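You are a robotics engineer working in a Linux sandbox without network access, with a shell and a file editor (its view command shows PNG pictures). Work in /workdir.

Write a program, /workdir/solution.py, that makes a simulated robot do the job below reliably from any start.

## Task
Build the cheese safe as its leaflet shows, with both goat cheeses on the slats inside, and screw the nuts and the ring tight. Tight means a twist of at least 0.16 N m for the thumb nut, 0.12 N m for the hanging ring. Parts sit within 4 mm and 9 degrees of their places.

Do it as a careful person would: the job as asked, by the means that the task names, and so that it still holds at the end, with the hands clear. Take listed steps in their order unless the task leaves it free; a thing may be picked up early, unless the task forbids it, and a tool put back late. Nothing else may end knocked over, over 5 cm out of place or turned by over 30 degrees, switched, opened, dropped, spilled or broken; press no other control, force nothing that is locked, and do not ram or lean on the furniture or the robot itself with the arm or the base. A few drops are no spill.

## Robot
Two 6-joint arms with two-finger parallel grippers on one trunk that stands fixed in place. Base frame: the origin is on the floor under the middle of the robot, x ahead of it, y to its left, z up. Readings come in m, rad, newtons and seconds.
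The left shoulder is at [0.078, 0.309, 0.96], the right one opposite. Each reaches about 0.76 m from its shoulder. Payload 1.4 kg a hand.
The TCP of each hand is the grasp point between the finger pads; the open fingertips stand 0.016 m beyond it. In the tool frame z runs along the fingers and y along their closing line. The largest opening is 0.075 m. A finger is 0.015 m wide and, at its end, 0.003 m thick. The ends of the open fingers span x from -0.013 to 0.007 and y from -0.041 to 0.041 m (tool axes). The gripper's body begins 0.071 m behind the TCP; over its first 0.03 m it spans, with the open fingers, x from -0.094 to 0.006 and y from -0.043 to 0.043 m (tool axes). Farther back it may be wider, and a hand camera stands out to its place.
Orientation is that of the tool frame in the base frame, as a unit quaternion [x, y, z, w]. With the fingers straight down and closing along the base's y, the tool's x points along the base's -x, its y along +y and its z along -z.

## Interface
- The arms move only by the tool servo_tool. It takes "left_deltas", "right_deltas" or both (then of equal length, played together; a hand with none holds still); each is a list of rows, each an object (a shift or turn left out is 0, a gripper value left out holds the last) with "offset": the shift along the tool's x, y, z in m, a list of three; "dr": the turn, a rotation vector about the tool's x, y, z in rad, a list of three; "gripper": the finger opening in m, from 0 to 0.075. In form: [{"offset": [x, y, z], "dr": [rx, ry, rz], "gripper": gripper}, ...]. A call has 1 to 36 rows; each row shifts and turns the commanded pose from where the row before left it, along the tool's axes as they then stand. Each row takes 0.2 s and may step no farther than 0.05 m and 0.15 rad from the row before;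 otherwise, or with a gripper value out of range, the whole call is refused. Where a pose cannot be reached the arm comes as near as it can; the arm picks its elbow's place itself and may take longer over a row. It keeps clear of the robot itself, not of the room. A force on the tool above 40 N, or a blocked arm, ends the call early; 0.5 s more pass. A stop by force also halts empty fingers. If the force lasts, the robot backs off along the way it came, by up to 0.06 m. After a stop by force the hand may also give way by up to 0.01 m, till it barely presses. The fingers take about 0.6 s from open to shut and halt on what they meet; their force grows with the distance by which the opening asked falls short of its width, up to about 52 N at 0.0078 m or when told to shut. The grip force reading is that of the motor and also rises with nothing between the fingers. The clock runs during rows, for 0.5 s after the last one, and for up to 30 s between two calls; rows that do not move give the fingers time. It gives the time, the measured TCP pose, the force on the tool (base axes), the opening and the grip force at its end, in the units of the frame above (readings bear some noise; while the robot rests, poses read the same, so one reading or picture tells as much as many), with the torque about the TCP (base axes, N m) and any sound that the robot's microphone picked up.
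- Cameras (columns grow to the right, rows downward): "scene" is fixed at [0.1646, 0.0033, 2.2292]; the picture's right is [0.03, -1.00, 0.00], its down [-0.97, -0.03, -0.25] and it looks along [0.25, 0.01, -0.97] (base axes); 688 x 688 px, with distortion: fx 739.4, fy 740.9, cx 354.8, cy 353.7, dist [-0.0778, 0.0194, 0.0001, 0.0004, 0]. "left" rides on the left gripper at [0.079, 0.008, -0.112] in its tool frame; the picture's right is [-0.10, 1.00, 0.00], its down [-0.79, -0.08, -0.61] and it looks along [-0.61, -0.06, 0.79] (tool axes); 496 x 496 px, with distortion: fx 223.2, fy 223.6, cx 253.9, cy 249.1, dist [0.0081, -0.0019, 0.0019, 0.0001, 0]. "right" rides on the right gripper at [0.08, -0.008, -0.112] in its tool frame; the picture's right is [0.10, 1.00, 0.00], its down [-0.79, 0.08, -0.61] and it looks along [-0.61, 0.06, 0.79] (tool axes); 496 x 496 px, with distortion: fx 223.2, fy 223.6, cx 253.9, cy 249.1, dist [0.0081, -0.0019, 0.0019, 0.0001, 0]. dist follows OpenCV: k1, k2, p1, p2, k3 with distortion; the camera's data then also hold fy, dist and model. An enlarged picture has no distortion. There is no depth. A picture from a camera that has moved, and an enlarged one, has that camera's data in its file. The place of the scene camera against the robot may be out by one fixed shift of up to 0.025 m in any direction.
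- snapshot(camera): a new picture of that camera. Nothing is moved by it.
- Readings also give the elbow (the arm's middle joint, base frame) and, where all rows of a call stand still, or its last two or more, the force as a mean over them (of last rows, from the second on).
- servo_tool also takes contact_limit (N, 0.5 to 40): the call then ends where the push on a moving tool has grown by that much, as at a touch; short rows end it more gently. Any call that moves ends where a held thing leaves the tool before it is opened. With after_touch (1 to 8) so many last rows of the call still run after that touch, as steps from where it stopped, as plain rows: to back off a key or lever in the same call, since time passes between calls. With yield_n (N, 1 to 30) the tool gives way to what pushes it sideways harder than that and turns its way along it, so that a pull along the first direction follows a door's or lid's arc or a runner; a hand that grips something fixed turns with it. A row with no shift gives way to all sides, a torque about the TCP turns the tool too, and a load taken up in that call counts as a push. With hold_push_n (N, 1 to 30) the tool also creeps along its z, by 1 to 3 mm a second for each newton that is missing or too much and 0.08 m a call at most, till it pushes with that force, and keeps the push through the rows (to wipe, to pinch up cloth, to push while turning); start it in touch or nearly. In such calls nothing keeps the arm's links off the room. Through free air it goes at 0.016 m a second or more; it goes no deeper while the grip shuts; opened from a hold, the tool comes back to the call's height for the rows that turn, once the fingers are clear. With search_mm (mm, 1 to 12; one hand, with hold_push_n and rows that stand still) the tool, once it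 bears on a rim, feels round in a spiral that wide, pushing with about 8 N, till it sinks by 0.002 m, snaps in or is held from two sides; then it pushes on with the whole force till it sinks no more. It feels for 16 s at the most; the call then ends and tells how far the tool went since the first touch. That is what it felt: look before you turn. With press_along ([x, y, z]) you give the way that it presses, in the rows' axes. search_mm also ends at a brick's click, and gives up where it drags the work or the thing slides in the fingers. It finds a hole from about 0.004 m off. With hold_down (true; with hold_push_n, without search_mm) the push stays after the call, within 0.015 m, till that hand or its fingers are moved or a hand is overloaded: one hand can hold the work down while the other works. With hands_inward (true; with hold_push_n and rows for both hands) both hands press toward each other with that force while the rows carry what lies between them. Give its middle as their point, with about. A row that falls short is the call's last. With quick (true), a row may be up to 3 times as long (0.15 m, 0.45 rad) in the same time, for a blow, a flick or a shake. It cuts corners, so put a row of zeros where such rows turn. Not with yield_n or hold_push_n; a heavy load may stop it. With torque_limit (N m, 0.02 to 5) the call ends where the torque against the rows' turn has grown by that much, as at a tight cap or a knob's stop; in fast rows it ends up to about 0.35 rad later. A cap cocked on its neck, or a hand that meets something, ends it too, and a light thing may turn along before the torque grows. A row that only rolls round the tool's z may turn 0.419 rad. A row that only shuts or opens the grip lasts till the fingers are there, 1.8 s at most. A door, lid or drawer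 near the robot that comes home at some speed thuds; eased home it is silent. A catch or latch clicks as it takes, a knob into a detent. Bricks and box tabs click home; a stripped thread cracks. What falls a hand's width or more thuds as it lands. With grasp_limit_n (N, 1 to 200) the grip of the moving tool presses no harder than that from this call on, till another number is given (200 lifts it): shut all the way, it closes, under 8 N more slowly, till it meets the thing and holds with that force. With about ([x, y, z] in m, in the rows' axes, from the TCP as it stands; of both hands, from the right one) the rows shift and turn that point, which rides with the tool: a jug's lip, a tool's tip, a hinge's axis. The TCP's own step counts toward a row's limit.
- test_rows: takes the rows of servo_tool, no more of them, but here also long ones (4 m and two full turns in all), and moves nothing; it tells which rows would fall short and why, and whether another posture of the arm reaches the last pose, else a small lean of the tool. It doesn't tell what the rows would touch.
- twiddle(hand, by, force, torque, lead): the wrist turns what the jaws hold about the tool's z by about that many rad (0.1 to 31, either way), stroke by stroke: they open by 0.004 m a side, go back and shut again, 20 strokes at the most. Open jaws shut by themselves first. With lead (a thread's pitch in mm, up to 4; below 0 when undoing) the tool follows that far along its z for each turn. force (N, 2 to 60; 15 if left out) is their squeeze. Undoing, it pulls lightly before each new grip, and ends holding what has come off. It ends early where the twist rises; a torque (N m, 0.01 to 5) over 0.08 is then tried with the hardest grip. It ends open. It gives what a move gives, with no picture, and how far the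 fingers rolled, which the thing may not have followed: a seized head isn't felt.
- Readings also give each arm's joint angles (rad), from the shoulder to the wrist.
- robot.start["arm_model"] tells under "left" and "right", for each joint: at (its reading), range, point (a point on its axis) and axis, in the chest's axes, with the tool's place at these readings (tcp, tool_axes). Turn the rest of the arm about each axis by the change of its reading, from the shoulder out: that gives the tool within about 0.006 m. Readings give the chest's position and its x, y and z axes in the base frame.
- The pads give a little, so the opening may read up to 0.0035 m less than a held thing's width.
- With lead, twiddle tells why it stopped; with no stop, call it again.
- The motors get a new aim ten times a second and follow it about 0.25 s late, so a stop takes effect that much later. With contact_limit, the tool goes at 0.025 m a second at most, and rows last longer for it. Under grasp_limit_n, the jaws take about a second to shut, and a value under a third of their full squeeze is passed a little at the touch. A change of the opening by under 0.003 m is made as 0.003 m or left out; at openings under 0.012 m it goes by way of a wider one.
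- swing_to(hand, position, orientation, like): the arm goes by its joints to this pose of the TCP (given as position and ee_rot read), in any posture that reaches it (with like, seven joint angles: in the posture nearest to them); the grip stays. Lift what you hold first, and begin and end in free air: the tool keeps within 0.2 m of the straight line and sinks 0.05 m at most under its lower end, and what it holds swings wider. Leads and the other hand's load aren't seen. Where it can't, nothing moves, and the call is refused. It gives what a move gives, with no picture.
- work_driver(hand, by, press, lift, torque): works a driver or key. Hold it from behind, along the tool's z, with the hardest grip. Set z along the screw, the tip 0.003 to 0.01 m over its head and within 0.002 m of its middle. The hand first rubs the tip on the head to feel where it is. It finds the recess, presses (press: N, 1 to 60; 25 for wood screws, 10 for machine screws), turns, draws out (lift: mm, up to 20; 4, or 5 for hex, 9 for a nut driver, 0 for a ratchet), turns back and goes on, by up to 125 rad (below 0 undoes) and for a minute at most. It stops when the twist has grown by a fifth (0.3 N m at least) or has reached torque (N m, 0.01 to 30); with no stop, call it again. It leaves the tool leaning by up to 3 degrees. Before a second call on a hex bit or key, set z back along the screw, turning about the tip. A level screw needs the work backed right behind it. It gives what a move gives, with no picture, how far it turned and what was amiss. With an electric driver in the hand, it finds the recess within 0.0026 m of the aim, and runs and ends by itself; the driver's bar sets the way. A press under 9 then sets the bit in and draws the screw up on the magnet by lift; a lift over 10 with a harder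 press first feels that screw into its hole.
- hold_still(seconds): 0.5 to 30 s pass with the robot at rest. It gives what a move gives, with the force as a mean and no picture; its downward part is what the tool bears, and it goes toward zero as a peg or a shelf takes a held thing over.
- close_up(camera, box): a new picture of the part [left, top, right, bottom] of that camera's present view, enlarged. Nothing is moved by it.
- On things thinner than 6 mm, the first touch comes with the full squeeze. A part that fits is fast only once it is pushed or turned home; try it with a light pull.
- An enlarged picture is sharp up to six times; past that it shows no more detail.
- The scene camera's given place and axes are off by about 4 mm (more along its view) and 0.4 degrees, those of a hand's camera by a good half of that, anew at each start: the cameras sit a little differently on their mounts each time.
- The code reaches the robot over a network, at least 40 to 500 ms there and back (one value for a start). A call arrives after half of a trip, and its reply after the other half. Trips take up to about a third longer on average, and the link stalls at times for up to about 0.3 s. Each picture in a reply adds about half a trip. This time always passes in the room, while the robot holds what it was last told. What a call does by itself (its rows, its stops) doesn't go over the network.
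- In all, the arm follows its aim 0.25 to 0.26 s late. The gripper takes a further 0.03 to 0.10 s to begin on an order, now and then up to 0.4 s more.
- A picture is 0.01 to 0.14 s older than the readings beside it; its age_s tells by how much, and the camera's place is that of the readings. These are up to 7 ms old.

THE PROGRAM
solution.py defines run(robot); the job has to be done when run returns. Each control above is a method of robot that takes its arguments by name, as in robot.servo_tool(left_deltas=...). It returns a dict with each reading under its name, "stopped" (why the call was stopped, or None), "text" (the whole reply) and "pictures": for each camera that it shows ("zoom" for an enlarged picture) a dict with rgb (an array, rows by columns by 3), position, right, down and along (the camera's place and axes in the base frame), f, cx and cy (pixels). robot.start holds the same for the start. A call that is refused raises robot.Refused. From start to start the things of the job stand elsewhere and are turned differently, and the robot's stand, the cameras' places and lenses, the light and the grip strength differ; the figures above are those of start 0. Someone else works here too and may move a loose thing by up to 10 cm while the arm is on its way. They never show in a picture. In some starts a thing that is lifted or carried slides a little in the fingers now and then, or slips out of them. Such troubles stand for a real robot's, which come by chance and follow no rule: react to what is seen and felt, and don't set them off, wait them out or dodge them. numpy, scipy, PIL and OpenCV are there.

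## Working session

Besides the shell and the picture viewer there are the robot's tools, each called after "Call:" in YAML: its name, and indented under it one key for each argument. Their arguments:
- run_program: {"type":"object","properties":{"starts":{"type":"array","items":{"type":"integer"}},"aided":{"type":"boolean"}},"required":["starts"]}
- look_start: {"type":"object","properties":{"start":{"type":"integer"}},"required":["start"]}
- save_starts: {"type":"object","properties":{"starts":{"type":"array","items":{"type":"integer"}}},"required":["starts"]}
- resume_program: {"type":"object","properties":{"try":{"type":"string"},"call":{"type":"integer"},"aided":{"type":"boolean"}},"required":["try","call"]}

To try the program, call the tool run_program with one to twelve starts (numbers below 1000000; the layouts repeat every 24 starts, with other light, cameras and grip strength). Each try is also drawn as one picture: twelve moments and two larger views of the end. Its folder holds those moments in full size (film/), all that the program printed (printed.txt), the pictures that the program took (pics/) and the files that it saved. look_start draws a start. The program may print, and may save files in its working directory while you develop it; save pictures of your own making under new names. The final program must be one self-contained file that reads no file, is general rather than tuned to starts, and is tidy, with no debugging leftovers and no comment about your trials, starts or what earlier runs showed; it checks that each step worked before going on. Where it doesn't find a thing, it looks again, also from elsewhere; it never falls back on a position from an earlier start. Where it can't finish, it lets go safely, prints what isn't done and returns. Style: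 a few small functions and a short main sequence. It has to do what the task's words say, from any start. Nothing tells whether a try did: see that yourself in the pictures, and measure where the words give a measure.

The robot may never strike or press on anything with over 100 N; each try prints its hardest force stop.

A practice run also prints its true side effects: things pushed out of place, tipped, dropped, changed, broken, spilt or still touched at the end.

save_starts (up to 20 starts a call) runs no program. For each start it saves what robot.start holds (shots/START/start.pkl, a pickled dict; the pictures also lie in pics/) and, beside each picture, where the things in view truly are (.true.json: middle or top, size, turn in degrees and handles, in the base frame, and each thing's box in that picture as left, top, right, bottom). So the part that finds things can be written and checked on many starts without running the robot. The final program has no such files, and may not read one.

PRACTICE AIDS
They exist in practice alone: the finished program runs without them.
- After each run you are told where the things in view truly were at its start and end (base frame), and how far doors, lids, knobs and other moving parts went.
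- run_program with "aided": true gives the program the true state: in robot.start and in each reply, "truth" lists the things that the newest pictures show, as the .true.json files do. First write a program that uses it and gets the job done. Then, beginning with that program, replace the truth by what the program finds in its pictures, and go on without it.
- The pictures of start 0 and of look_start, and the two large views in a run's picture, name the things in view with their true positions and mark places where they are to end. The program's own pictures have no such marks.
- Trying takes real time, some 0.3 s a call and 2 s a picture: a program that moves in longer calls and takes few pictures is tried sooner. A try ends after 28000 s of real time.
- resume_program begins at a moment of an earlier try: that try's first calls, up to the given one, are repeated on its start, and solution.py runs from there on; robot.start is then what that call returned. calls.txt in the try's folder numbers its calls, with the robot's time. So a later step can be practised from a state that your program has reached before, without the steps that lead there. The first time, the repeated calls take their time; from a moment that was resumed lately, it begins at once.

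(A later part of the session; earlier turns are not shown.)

```bash
cd /workdir && ls && wc -l src/*.py
```

```text
__pycache__
build.sh
dbg.sh
dev.py
devhead.py
e1.py
e2.py
e3.py
e4.py
e5.py
e6.py
ed.py
explib.py
kin.py
m1.py
m2.py
m3.py
m4.py
m5.py
m6.py
mk.sh
mont.py
pics
runs
rv.py
shots
solution.py
src
start0
strip.py
tmp
tools.py
tw.sh
xlib.py
   205 src/a_geom.py
   275 src/b_shapes.py
   319 src/c_vision.py
   135 src/d_arm.py
   159 src/e_find.py
   120 src/f_ways.py
   176 src/g_grips.py
   201 src/h_cell.py
   138 src/i_survey.py
   226 src/j_carry.py
    92 src/k_base.py
   149 src/l_screw.py
   105 src/m_fetch.py
   110 src/y_job.py
    12 src/z_main.py
  2422 total
```

```bash
cd /workdir && cat src/a_geom.py src/b_shapes.py src/d_arm.py
```

```text
"""Builds the cheese safe: slats, cheeses, posts, panels, roof, thumb nuts and hanging ring.

Every part has a small solid model. The models are fitted to the edges in the pictures, which gives
the true places of the parts and of the hands; grasps and ways are checked against the same models.
Lengths are in m, angles in rad, poses are 4 x 4 matrices in the robot's base frame.
"""
import contextlib
import functools
import itertools
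from types import SimpleNamespace

import cv2
import numpy as np
from scipy.linalg import block_diag
from scipy.ndimage import distance_transform_edt
from scipy.sparse.csgraph import dijkstra
from scipy.spatial import ConvexHull, cKDTree
from scipy.spatial.transform import Rotation

MM, DEG = 1e-3, np.pi / 180
EX, EY, EZ = np.eye(3)
TABLE_Z = 0.74
RANDOM = np.random.default_rng(1)


class Failed(Exception):
    """A step did not work."""


# ---------------------------------------------------------------- poses

def vec(*values):
    return np.array(values, float)


def unit(v):
    return v / np.maximum(np.linalg.norm(v, axis=-1, keepdims=True), 1e-12)


def wrap(angle, period=2 * np.pi):
    return (angle + period / 2) % period - period / 2


def rotation(v):
    return cv2.Rodrigues(np.array(v, float))[0]


def rotvec(R):
    return cv2.Rodrigues(np.array(R, float))[0].ravel()


def pose(p=(0, 0, 0), R=None):
    T = np.eye(4)
    T[:3, 3] = p
    if R is not None:
        T[:3, :3] = R
    return T


def turn(v, about=(0, 0, 0)):
    R = rotation(v)
    return pose(about - R @ about, R)


def flat(x, y, yaw=0.0, z=TABLE_Z):
    return pose((x, y, z), rotation(yaw * EZ))


def inverse(T):
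    return np.linalg.inv(T)


def carry(T, points):
    return np.asarray(points) @ T[:3, :3].T + T[:3, 3]


def shifted(T, shift):
    moved = np.array(T)
    moved[..., :3, 3] += shift
    return moved


def yaw_of(T):
    return np.arctan2(T[1, 0] - T[0, 1], T[0, 0] + T[1, 1])


def tilt_of(T):
    return np.arccos(np.clip(T[2, 2], -1, 1))


def difference(A, B):
    """Shift and turn from pose A to pose B, in A's axes."""
    D = inverse(A) @ B
    return np.r_[D[:3, 3], rotvec(D[:3, :3])]


def nudged(T, step):
    return T @ pose(step[:3], rotation(step[3:]))


def between(A, B, share):
    return nudged(A, share * difference(A, B))


def spread(shift_mm, turn_deg):
    return np.r_[np.ones(3) * shift_mm * MM, np.ones(3) * turn_deg * DEG]


def adjoint(T):
    """Takes a small shift and turn in T's axes to the same motion about the base frame's origin."""
    A = np.zeros((6, 6))
    A[:3, :3] = A[3:, 3:] = T[:3, :3]
    A[:3, 3:] = np.cross(T[:3, 3], T[:3, :3].T).T
    return A


# ---------------------------------------------------------------- what is known, and how well

class Frame:
    """A pose that may ride on another one. Its gain takes its entries in the filter to its own motion."""
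    index, gain = None, np.eye(6)

    def __init__(self, local, parent=None):
        self.local, self.parent = local, parent

    @property
    def T(self):
        return self.parent.T @ self.local if self.parent else self.local

    @property
    def p(self):
        return self.T[:3, 3]

    def nudge(self, step):
        self.local = nudged(self.local, step)


class Belief:
    """A Kalman filter over the cameras' mounts, the arms' errors and the places of all parts."""

    def __init__(self):
        self.frames, self.P = [], np.zeros((0, 0))

    def add(self, frame, doubt):
        frame.index = len(self.P) + np.arange(len(doubt))
        self.frames.append(frame)
        self.P = block_diag(self.P, np.diag(doubt ** 2))
        return frame

    def slope(self, frame):
        """How a frame moves with each entry of the filter."""
        S = np.zeros((6, len(self.P)))
        while frame:
            if frame.index is not None:
                S[:, frame.index] = adjoint(frame.T) @ frame.gain
            frame = frame.parent
        return S

    def nudge(self, step):
        for frame in self.frames:
            frame.nudge(step[frame.index])

    def loosen(self, frame, doubt, axes=np.eye(3)):
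        """Adds doubt about a frame, given along the axes named."""
        M = block_diag(*[frame.T[:3, :3].T @ axes] * 2) * doubt
        self.P[np.ix_(frame.index, frame.index)] += M @ M.T

    def fade(self, index, keep, doubt):
        self.P[index] *= np.reshape(keep, (-1, 1))
        self.P[:, index] *= keep
        self.P[index, index] += (1 - np.square(keep)) * doubt ** 2

    def put(self, frame, T, parent, doubt, axes=np.eye(3)):
        """Sets a frame anew and forgets what was known of it."""
        frame.local, frame.parent = inverse(parent.T) @ T if parent else T, parent
        self.fade(frame.index, 0.0, 0.0)
        self.loosen(frame, doubt, axes)

    def attach(self, frame, parent):
        """Lets a frame ride on another one from now on, and keeps what is known of it."""
        F, T = np.eye(len(self.P)), frame.T
        F[frame.index] = adjoint(inverse(T)) @ (self.slope(frame) - self.slope(parent))
        frame.local, frame.parent = inverse(parent.T) @ T if parent else T, parent
        self.P = F @ self.P @ F.T

    def relabel(self, frame, twist):
        """Turns a frame's axes; the thing itself stays as it is."""
        F = np.eye(len(self.P))
        F[np.ix_(frame.index, frame.index)] = adjoint(inverse(twist))
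        frame.local, self.P = frame.local @ twist, F @ self.P @ F.T

    def doubt(self, frame, other, at):
        """The doubt about one frame against another, in the axes of the pose at."""
        S = adjoint(inverse(at)) @ (self.slope(frame) - self.slope(other))
        return np.sqrt(np.abs(np.diag(S @ self.P @ S.T)))

    def state(self):
        return self.P.copy(), [dict(vars(frame)) for frame in self.frames]

    def restore(self, state):
        self.P = state[0].copy()
        for frame, values in zip(self.frames, state[1]):
            vars(frame).update(values)


# ---------------------------------------------------------------- shapes of the parts

TABLE, BLUE, WOOD, BRASS, CREAM, DARK, PAPER, OTHER = range(8)
SIGNS = (-1, 1)
CORNERS = [vec(x, y, 0) for x, y in ((1, 1), (-1, 1), (-1, -1), (1, -1))]
NOTCHES = vec(-1.5, -0.5, 0.5, 1.5) * 33.4 * MM


class Shape:
    """Convex solids (given in mm), and marks on the edges and outlines that a camera can find."""

    def __init__(self):
        self.blocks, self.drums, self.marks = [], [], []

    def hull(self, corners, colour):
        planes = ConvexHull(np.array(corners) * MM).equations * (1, 1, 1, -1)
        self.blocks.append((np.array(corners) * MM, np.unique(planes.round(6), axis=0), colour))

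    def box(self, low, high, colour, edges=True):
        low, high = np.minimum(low, high), np.maximum(low, high)
        planes = np.c_[np.r_[np.eye(3), -np.eye(3)], np.r_[high, -low] * MM]
        self.blocks.append((np.array(list(itertools.product(*zip(low, high)))) * MM, planes, colour))
        if edges:
            (x0, y0, z0), (x1, y1, z1) = low, high
            self.prism([(x0, y0), (x1, y0), (x1, y1), (x0, y1)], z0, z1)

    def prism(self, outline, z0, z1):
        for a, b in zip(outline, outline[1:] + outline[:1]):
            self.line((*a, z0), (*b, z0))
            self.line((*a, z1), (*b, z1))
            self.line((*a, z0), (*a, z1))

    def line(self, a, b, radius=0.0):
        a, b = vec(*a), vec(*b)
        length = np.linalg.norm(b - a)
        count = int(round(np.sqrt(length) * 1.3)) if length > 4.5 else 0
        for share in (np.arange(count) + 0.75) / (count + 0.5):
            self.mark(a + share * (b - a), unit(b - a), radius)

    def circle(self, middle, size, radius=0.0, axes=(EX, EY)):
        for angle in np.linspace(0, 2 * np.pi, 8 * int(np.ceil(np.sqrt(size) * 0.9)), endpoint=False):
            c, s = np.cos(angle), np.sin(angle)
            self.mark(middle + size * (c * axes[0] + s * axes[1]), c * axes[1] - s * axes[0], radius)

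    def mark(self, point, direction, radius):
        """A point on an edge, or with a radius on the axis of a round bar, whose two outlines count."""
        self.marks += [np.r_[point * MM, direction, side * radius * MM] for side in (SIGNS if radius else (0,))]

    def drum(self, x, y, radius, z0, z1, colour, rims=True):
        self.drums.append((vec(x, y, radius, z0, z1) * MM, colour))
        self.line((x, y, z0), (x, y, z1), radius)
        for z in (z0, z1) if rims else ():
            self.circle(vec(x, y, z), radius)

    def done(self, spacing=6 * MM):
        self.marks = np.array(self.marks).reshape(-1, 7)
        skins = [block_skin(corners, planes, spacing) for corners, planes, _ in self.blocks]
        self.skin = np.vstack(skins + [drum_skin(size, spacing) for size, _ in self.drums])
        self.low, self.high = self.skin.min(0), self.skin.max(0)
        self.middle, self.reach = (self.low + self.high) / 2, np.linalg.norm(self.high - self.low) / 2
        self.corners = self.skin[ConvexHull(self.skin).vertices]
        return self

    def distance(self, points):
        """About how far each point lies outside the shape; never too much."""
        gaps = [(planes[:, :3] @ points.T - planes[:, 3:]).max(0) for _, planes, _ in self.blocks]
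        for (x, y, radius, z0, z1), _ in self.drums:
            beyond = np.abs(points[:, 2] - (z0 + z1) / 2) - (z1 - z0) / 2
            gaps.append(np.maximum(np.hypot(points[:, 0] - x, points[:, 1] - y) - radius, beyond))
        return np.min(gaps, 0)

    def cast(self, origin, rays):
        """How far each ray runs till it meets the shape, and the colour there."""
        depth, colours = np.full(len(rays), np.inf), np.full(len(rays), OTHER)
        spans = [(block_span(planes, origin, rays), colour) for _, planes, colour in self.blocks]
        spans += [(drum_span(size, origin, rays), colour) for size, colour in self.drums]
        for (enter, leave), colour in spans:
            hit = (enter < leave) & (enter > 0) & (enter < depth)
            depth[hit], colours[hit] = enter[hit], colour
        return depth, colours


def steps(low, high, spacing):
    return np.linspace(low, high, int(np.ceil(np.linalg.norm(high - low) / spacing)) + 1)


def block_skin(corners, planes, spacing):
    grid = np.stack(np.meshgrid(*map(steps, corners.min(0), corners.max(0), [spacing] * 3)), -1).reshape(-1, 3)
    depth = (planes[:, 3] - grid @ planes[:, :3].T).min(1)
    return np.r_[corners, grid[(depth > -1e-5) & (depth < 0.55 * spacing)]]


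def drum_skin(size, spacing):
    x, y, radius, z0, z1 = size
    rings = [(radius, z) for z in steps(z0, z1, spacing)] + [(r, z1) for r in steps(0, radius, spacing)]
    return np.array([(x + r * np.cos(a), y + r * np.sin(a), z) for r, z in rings for a in steps(0, 2 * np.pi, spacing / max(r, spacing))])


def block_span(planes, origin, rays):
    slope = planes[:, :3] @ rays.T
    run = (planes[:, 3] - planes[:, :3] @ origin)[:, None] / np.where(slope == 0, 1e-12, slope)
    return np.where(slope < 0, run, -np.inf).max(0), np.where(slope >= 0, run, np.inf).min(0)


def drum_span(size, origin, rays):
    x, y, radius, z0, z1 = size
    off = origin[:2] - (x, y)
    a, b = np.maximum((rays[:, :2] ** 2).sum(1), 1e-12), rays[:, :2] @ off
    half = np.sqrt(np.maximum(b * b - a * (off @ off - radius ** 2), 0))
    caps = (vec(z0, z1) - origin[2])[:, None] / np.where(rays[:, 2] == 0, 1e-12, rays[:, 2])
    return np.maximum((-b - half) / a, caps.min(0)), np.minimum((-b + half) / a, caps.max(0))


def base_shape():
    s = Shape()
    s.box((-98.1, -98.1, 5.4), (98.1, 98.1, 19.4), WOOD)
    for x, y, _ in CORNERS:
        s.box((x * 70, y * 70, 0), (x * 86, y * 86, 5.4), OTHER, edges=False)
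        s.drum(x * 78.1, y * 78.1, 2.9, 20, 138, OTHER, rims=False)
        s.circle(vec(x * 78.1, y * 78.1, 139.8), 1.9)
        s.box((x * 92, y * 70, 20), (x * 95, y * 95, 29.7), OTHER, edges=False)
        s.box((x * 70, y * 92, 20), (x * 95, y * 95, 29.7), OTHER, edges=False)
        s.prism([(x * a, y * b) for a, b in ((95, 95), (70, 95), (70, 92), (92, 92), (92, 70), (95, 70))], 20, 29.7)
    ends = [-64] + [y / MM + side * 7.15 for y in NOTCHES for side in SIGNS] + [64]
    for side in SIGNS:
        s.box((side * 37.8, -64, 19.7), (side * 46.4, 64, 26.3), WOOD)
        for y0, y1 in zip(ends[::2], ends[1::2]):
            s.box((side * 37.8, y0, 26.3), (side * 46.4, y1, 29.6), WOOD)
    return s.done()


def post_shape():
    s = Shape()
    s.box((-13, -13, 0), (13, 13, 100), BLUE, edges=False)
    s.box((7, -4, -0.05), (13.05, 4, 100.05), WOOD, edges=False)
    s.box((-4, 7, -0.05), (4, 13.05, 100.05), WOOD, edges=False)
    s.box((-4, -4, -0.05), (4, 4, 100.05), OTHER, edges=False)
    s.prism([(-13, -13), (13, -13), (13, -4), (7, -4), (7, 4), (13, 4), (13, 13), (4, 13), (4, 7), (-4, 7), (-4, 13), (-13, 13)], 0, 100)
    s.prism([(-4, -4), (4, -4), (4, 4), (-4, 4)], 0, 100)
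    return s.done()


def panel_shape(places=((0, 0),)):
    s = Shape()
    for (y, z), side in itertools.product(places, SIGNS):
        s.box((side * 53.3, y - 3, z), (side * 69.5, y + 3, z + 99), WOOD, edges=False)
        s.box((-53.3, y - 3, z + 49.5 + side * 37.1), (53.3, y + 3, z + 49.5 + side * 49.5), WOOD, edges=False)
        for face in (y - 3, y + 3):
            s.line((side * 53.3, face, z + 12.4), (side * 53.3, face, z + 86.6))
            s.line((-53.3, face, z + 49.5 + side * 37.1), (53.3, face, z + 49.5 + side * 37.1))
    for y, z in places:
        s.box((-53.3, y - 0.3, z + 12.4), (53.3, y + 0.3, z + 86.6), OTHER, edges=False)
        s.prism([(-69.5, y - 3), (69.5, y - 3), (69.5, y + 3), (-69.5, y + 3)], z, z + 99)
    return s


def roof_shape():
    s = Shape()
    s.box((-98.2, -98.2, 0), (98.2, 98.2, 11.9), BLUE)
    s.drum(0, 0, 18.1, 12, 28.8, BLUE, rims=False)
    s.circle(vec(0, 0, 28.8), 17.6)
    s.drum(0, 0, 2.9, 29, 36.5, OTHER, rims=False)
    for corner in CORNERS:
        for z in (0, 11.9):
            s.circle(corner * 78.1 + z * EZ, 3.8)
    return s.done()


def ring_shape():
    s = Shape()
    s.drum(0, 0, 13, 0, 9.5, DARK)
    s.hull([(r * np.cos(a), r * np.sin(a), z) for r, z in ((13, 9.5), (6, 14.6)) for a in np.arange(8) * np.pi / 4], DARK)
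    s.circle(vec(0, 0, 30.1), 14.7, 3.05, (EX, EZ))
    for angle in np.arange(16) * np.pi / 8:
        middle = vec(14.7 * np.cos(angle), 0, 30.1 + 14.7 * np.sin(angle))
        s.box(middle - 2.4, middle + 2.4, DARK, edges=False)
    return s.done()


def slat_shape():
    s = Shape()
    s.box((-58, -6, 0), (58, 6, 12), WOOD)
    return s.done()


def cheese_shape():
    s = Shape()
    s.drum(0, 0, 28.2, 6, 26, CREAM, rims=False)
    s.drums.append((vec(0, 0, 27.2, 0, 31.4) * MM, CREAM))
    s.circle(vec(0, 0, 31.4), 27.2)
    s.circle(vec(0, 0, 2.5), 27.3)
    return s.done()


def peg_shape():
    """The room that a post takes however it is turned."""
    s = Shape()
    s.drum(0, 0, 18, 0, 100, BLUE)
    return s.done()


def nut_shape():
    s = Shape()
    s.drum(0, 0, 12.05, 4.2, 13, BRASS, rims=False)
    s.drum(0, 0, 8, 0, 4.2, BRASS, rims=False)
    s.circle(vec(0, 0, 4.2), 12.05)
    s.circle(vec(0, 0, 13.4), 11.7)
    s.circle(vec(0, 0, 13.8), 3.05)
    return s.done()


def rack_shape(s):
    s.box((-49, -97, 0), (49, 97, 4), WOOD, edges=False)
    ends = [-97] + [y + side * 4 for y, _ in RACK_SLOTS for side in SIGNS] + [97]
    for side, (y0, y1) in itertools.product(SIGNS, zip(ends[::2], ends[1::2])):
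        s.box((side * 33, y0, 4), (side * 49, y1, 18), WOOD, edges=False)
    return s


def leaflet_shape():
    s = Shape()
    s.hull([(x + back, y, z) for x, z in ((-77, 0), (78, 268)) for y in (-215, 215) for back in (0, 12)], PAPER)
    s.box((-70, -215, 0), (90, 215, 1), OTHER, edges=False)
    for side in SIGNS:
        s.line((-77, side * 215, 0), (78, side * 215, 268))
    s.line((-77, -215, 0), (-77, 215, 0))
    return s.done(15 * MM)


def block_shape(low, high, spacing=20 * MM):
    s = Shape()
    s.box(low, high, OTHER, edges=False)
    return s.done(spacing)


@functools.cache
def hand_shape(gap_mm):
    """The gripper in its tool frame, with its camera."""
    s = Shape()
    for side in SIGNS:
        finger = ((7, 0, 16), (-7, 0, 16), (7, 3, 16), (-7, 3, 16), (7, 0, -66), (-82, 0, -66), (7, 28, -66), (-82, 28, -66))
        s.hull([(x, side * (gap_mm / 2 + y), z) for x, y, z in finger], DARK)
    s.box((-94, -50, -98), (8, 50, -66), DARK, edges=False)
    s.drum(-44, 0, 36, -200, -98, DARK, rims=False)
    housing = [vec(80, y, -112) + up * vec(0.79, 0, 0.61) + ahead * vec(-0.61, 0, 0.79)
               for y in (-22, 22) for up in (-21, 21) for ahead in (-25, 1)]
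    s.hull(housing, DARK)
    s.hull([(x, y, z) for y in (-15, 15) for x, z in ((-15, -150), (-15, -125), (66, -126), (85, -150))], DARK)
    return s.done(12 * MM)


RACK_SLOTS = [(y, 4) for y in (-75, -25, 25, 75)]
SHAPES = dict(base=base_shape(), post=post_shape(), panel=panel_shape().done(), roof=roof_shape(), ring=ring_shape(), slat=slat_shape(),
              cheese=cheese_shape(), nut=nut_shape(), peg=peg_shape(), leaflet=leaflet_shape(), rack=rack_shape(panel_shape(RACK_SLOTS)).done())
EMPTY_RACK = rack_shape(Shape()).done()
LINKS = [block_shape((-45, -50, -50), (45, 50, 310)), block_shape((-95, -50, -45), (45, 50, 280)), block_shape((-42, -42, -35), (42, 42, 110))]
CHEST = block_shape((-120, -425, 840), (152, 425, 905))
WHOLE_SAFE = block_shape((-107, -107, 0), (107, 107, 152), 8 * MM)
KEPT_FREE = block_shape((-230, -140, 0), (230, 140, 1), 8 * MM)
FLOOR = block_shape((-1000, -2000, -5), (5, 2000, 0.1), 1.0)


class Body(Frame):
    """A part, or a piece of the robot, at its present place."""

    def __init__(self, kind, T, parent=None, shape=None):
        super().__init__(T, parent)
        self.kind, self.shape, self.seat = kind, shape or SHAPES[kind], None
        self.merit, self.grooves, self.turns, self.tight = 2.0, np.zeros(4), 0.0, False

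    def way_from(self, local):
        """How far its farthest corner has moved from an earlier place on its parent."""
        return np.linalg.norm(carry(self.local - local, self.shape.corners), axis=1).max()


# ---------------------------------------------------------------- arms

JOINT_LOW, JOINT_HIGH = vec(-2.4, -1.2, 0.4, -1.48, -1.42, -1.99), vec(2.4, 2.0, 2.9, 1.48, 1.42, 1.99)
JOINT_AXES = (2, 1, 1, 1, 0, 2)
JOINT_SHIFTS = [(0, 0, 0), (0.02, 0, 0), (0, 0, 0.264), (-0.06, 0, 0.245), (0, 0, 0.074), (0, 0, 0)]
WRIST_TO_TCP = vec(0.044, 0, 0.1663)
LINK_MASSES = vec(0, 0, 0.9, 0.5, 0.6, 0.8)
# Each joint may read wrong by a fixed angle, by a share of its angle, by its load and by its play.
JOINT_DOUBT = np.repeat(vec(2.0, 0.6, 0.25, 0.13), 6) * DEG
MIDDLE_POSTURE = vec(0, 0.6, 1.3, 0.8, 0, 0)


def joint_frames(shoulder, q):
    """The frames behind the six joints, and the tool's; q may be a stack of postures."""
    frames, T = [], pose(shoulder)
    for angle, axis, shift in zip(np.moveaxis(q, -1, 0), JOINT_AXES, JOINT_SHIFTS):
        step, a, b = np.tile(pose(shift), (*np.shape(angle), 1, 1)), (axis + 1) % 3, (axis + 2) % 3
        step[..., a, a] = step[..., b, b] = np.cos(angle)
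        step[..., b, a], step[..., a, b] = np.sin(angle), -np.sin(angle)
        frames.append(T := T @ step)
    return frames + [T @ pose(WRIST_TO_TCP)]


def joint_angles(shoulder, T):
    """The posture for each tool pose; where it is too far, the elbow comes out straight."""
    x, y, z = np.moveaxis(T[..., :3, 3] - T[..., :3, :3] @ WRIST_TO_TCP - shoulder, -1, 0)
    swivel = np.arctan2(y, x)
    c, s = np.cos(swivel)[..., None], np.sin(swivel)[..., None]
    ahead, aside = c * T[..., 0, :3] + s * T[..., 1, :3], c * T[..., 1, :3] - s * T[..., 0, :3]
    pitch = np.arctan2(ahead[..., 2], T[..., 2, 2])
    out, up = np.hypot(x, y) - 0.02 - 0.074 * np.sin(pitch), z - 0.074 * np.cos(pitch)
    upper, fore = 0.264, np.hypot(0.06, 0.245)
    bend = np.arccos(np.clip((out ** 2 + up ** 2 - upper ** 2 - fore ** 2) / (2 * upper * fore), -1, 1))
    lift, elbow = np.arctan2(out, up) - np.arctan2(fore * np.sin(bend), upper + fore * np.cos(bend)), bend + np.arctan2(0.06, 0.245)
    return np.stack([swivel, lift, elbow, wrap(pitch - lift - elbow), -np.arcsin(np.clip(aside[..., 2], -1, 1)),
                     np.arctan2(aside[..., 0], aside[..., 1])], -1)


def leeway(q):
    """How far a posture is from the nearest end of a joint; below zero it can't be taken."""
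    return np.minimum(q - JOINT_LOW, JOINT_HIGH - q).min(-1)


def heading_pose(p, heading, pitch):
    """The tool at p, leaning by pitch from straight down towards the heading."""
    return pose(p, rotation(heading * EZ) @ rotation((np.pi - pitch) * EY))


class Arm(Frame):
    """One arm. As a frame it is the true pose of the tool, which the filter tells from the read one."""

    def __init__(self, robot, name, belief):
        super().__init__(np.eye(4))
        self.robot, self.name, self.belief = robot, name, belief
        self.side = 1 if name == "left" else -1
        self.shoulder, self.errors, self.read_q = vec(0.06, 0.3 * self.side, 0.96), np.zeros(24), None
        self.hand, self.held = Body("robot", np.eye(4), self, hand_shape(75)), None
        self.links = [Body("robot", np.eye(4), shape=shape) for shape in LINKS]
        self.bodies, self.park, self.width = self.links + [self.hand], vec(1.7 * self.side, -0.1, 1.55, 1.2, 0, 0), None
        belief.add(self, JOINT_DOUBT)
        self.read(robot.start)
        self.aim, self.errand, self.mishaps = self.reading, None, []
        self.camera = belief.add(Camera(robot, name, self), spread(2.2, 0.25))

    @property
    def parked(self):
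        return np.abs(self.q - self.park).max() < 0.2

    @property
    def has_lost(self):
        return self.held is not None and self.gap < max(self.width - 6 * MM, 2 * MM)

    def tool(self, q):
        return joint_frames(self.shoulder, q)[-1]

    def posture(self, T):
        return joint_angles(self.shoulder, T)

    def error_terms(self, q):
        """The joints' axes and places, and how the joints' errors follow from the filter's entries."""
        frames = joint_frames(self.shoulder, q)
        axes, places = np.array([T[:3, k] for T, k in zip(frames, JOINT_AXES)]), np.array([T[:3, 3] for T in frames[:6]])
        masses = np.r_[places[:5], [carry(frames[6], (-0.035, 0, -0.1))]]
        loads = [np.cross(LINK_MASSES[k:] @ (masses[k:] - places[k]), -9.81 * EZ) @ axes[k] for k in range(6)]
        return axes, places, np.hstack([np.eye(6), np.diag(q - MIDDLE_POSTURE), np.diag(loads), np.eye(6)])

    def read(self, reply):
        self.gap, self.force = reply[self.name + "_finger_gap"], vec(*reply.get(self.name + "_mean force", reply[self.name + "_wrist_force"]))
        self.twist = reply[self.name + "_wrist_torque"][2]
        self.hand.shape = hand_shape(round(self.gap / MM))
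        self.locate(pose(reply[self.name + "_position"], Rotation.from_quat(reply[self.name + "_ee_rot"]).as_matrix()))

    def locate(self, reading):
        """Takes in a new reading of the tool's pose. What was known of the joints' play fades as they move."""
        q = self.posture(reading)
        if self.read_q is not None:
            travel = np.abs(q - self.read_q)
            keep = np.exp(-(travel + 0.2 * travel.sum()) / 0.1)
            self.belief.fade(self.index[18:], keep, JOINT_DOUBT[18:])
            self.errors = self.errors * np.r_[np.ones(18), keep]
        self.reading, self.read_q, self.terms = reading, q, self.error_terms(q)
        self.nudge(0)

    def nudge(self, step):
        axes, places, terms = self.terms
        self.errors = self.errors + step
        self.q = self.read_q + terms @ self.errors
        frames = joint_frames(self.shoulder, self.q)
        self.local = frames[-1]
        self.gain = adjoint(inverse(self.local)) @ np.c_[np.cross(places, axes), axes].T @ terms
        for link, T in zip(self.links, frames[1:4]):
            link.local = T

    def rows(self, postures, speed=1.0, since=None):
        """Rows that take the true tool through these postures, from where the rows before have left its aim."""
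        rows, last_q = [], self.q if since is None else since
        for q in postures:
            tools = self.tool(np.linspace(last_q, q, 7))
            lengths = np.array([np.linalg.norm(difference(A, B).reshape(2, 3), axis=1) for A, B in zip(tools, tools[1:])])
            for true_q in np.linspace(last_q, q, int((lengths.max(0) * 6 / (0.04, 0.125)).max() / speed) + 2)[1:]:
                goal = self.tool(true_q - self.error_terms(true_q)[2] @ self.errors)
                step, self.aim = difference(self.aim, goal), goal
                count = int((np.linalg.norm(step.reshape(2, 3), axis=1) / (0.049, 0.148)).max()) + 1
                rows += [dict(offset=(step[:3] @ rotation(step[3:] * k / count) / count).tolist(), dr=(step[3:] / count).tolist()) for k in range(count)]
            last_q = q
        return rows

    def line(self, goal, start=None, spacing=0.02):
        """Postures along the straight line to a tool pose."""
        start = self.T if start is None else start
        shift, twist = np.linalg.norm(difference(start, goal).reshape(2, 3), axis=1)
        shares = np.linspace(0, 1, int(max(shift / spacing, twist / 0.12)) + 2)[1:]
        return self.posture(np.array([between(start, goal, share) for share in shares]))
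```

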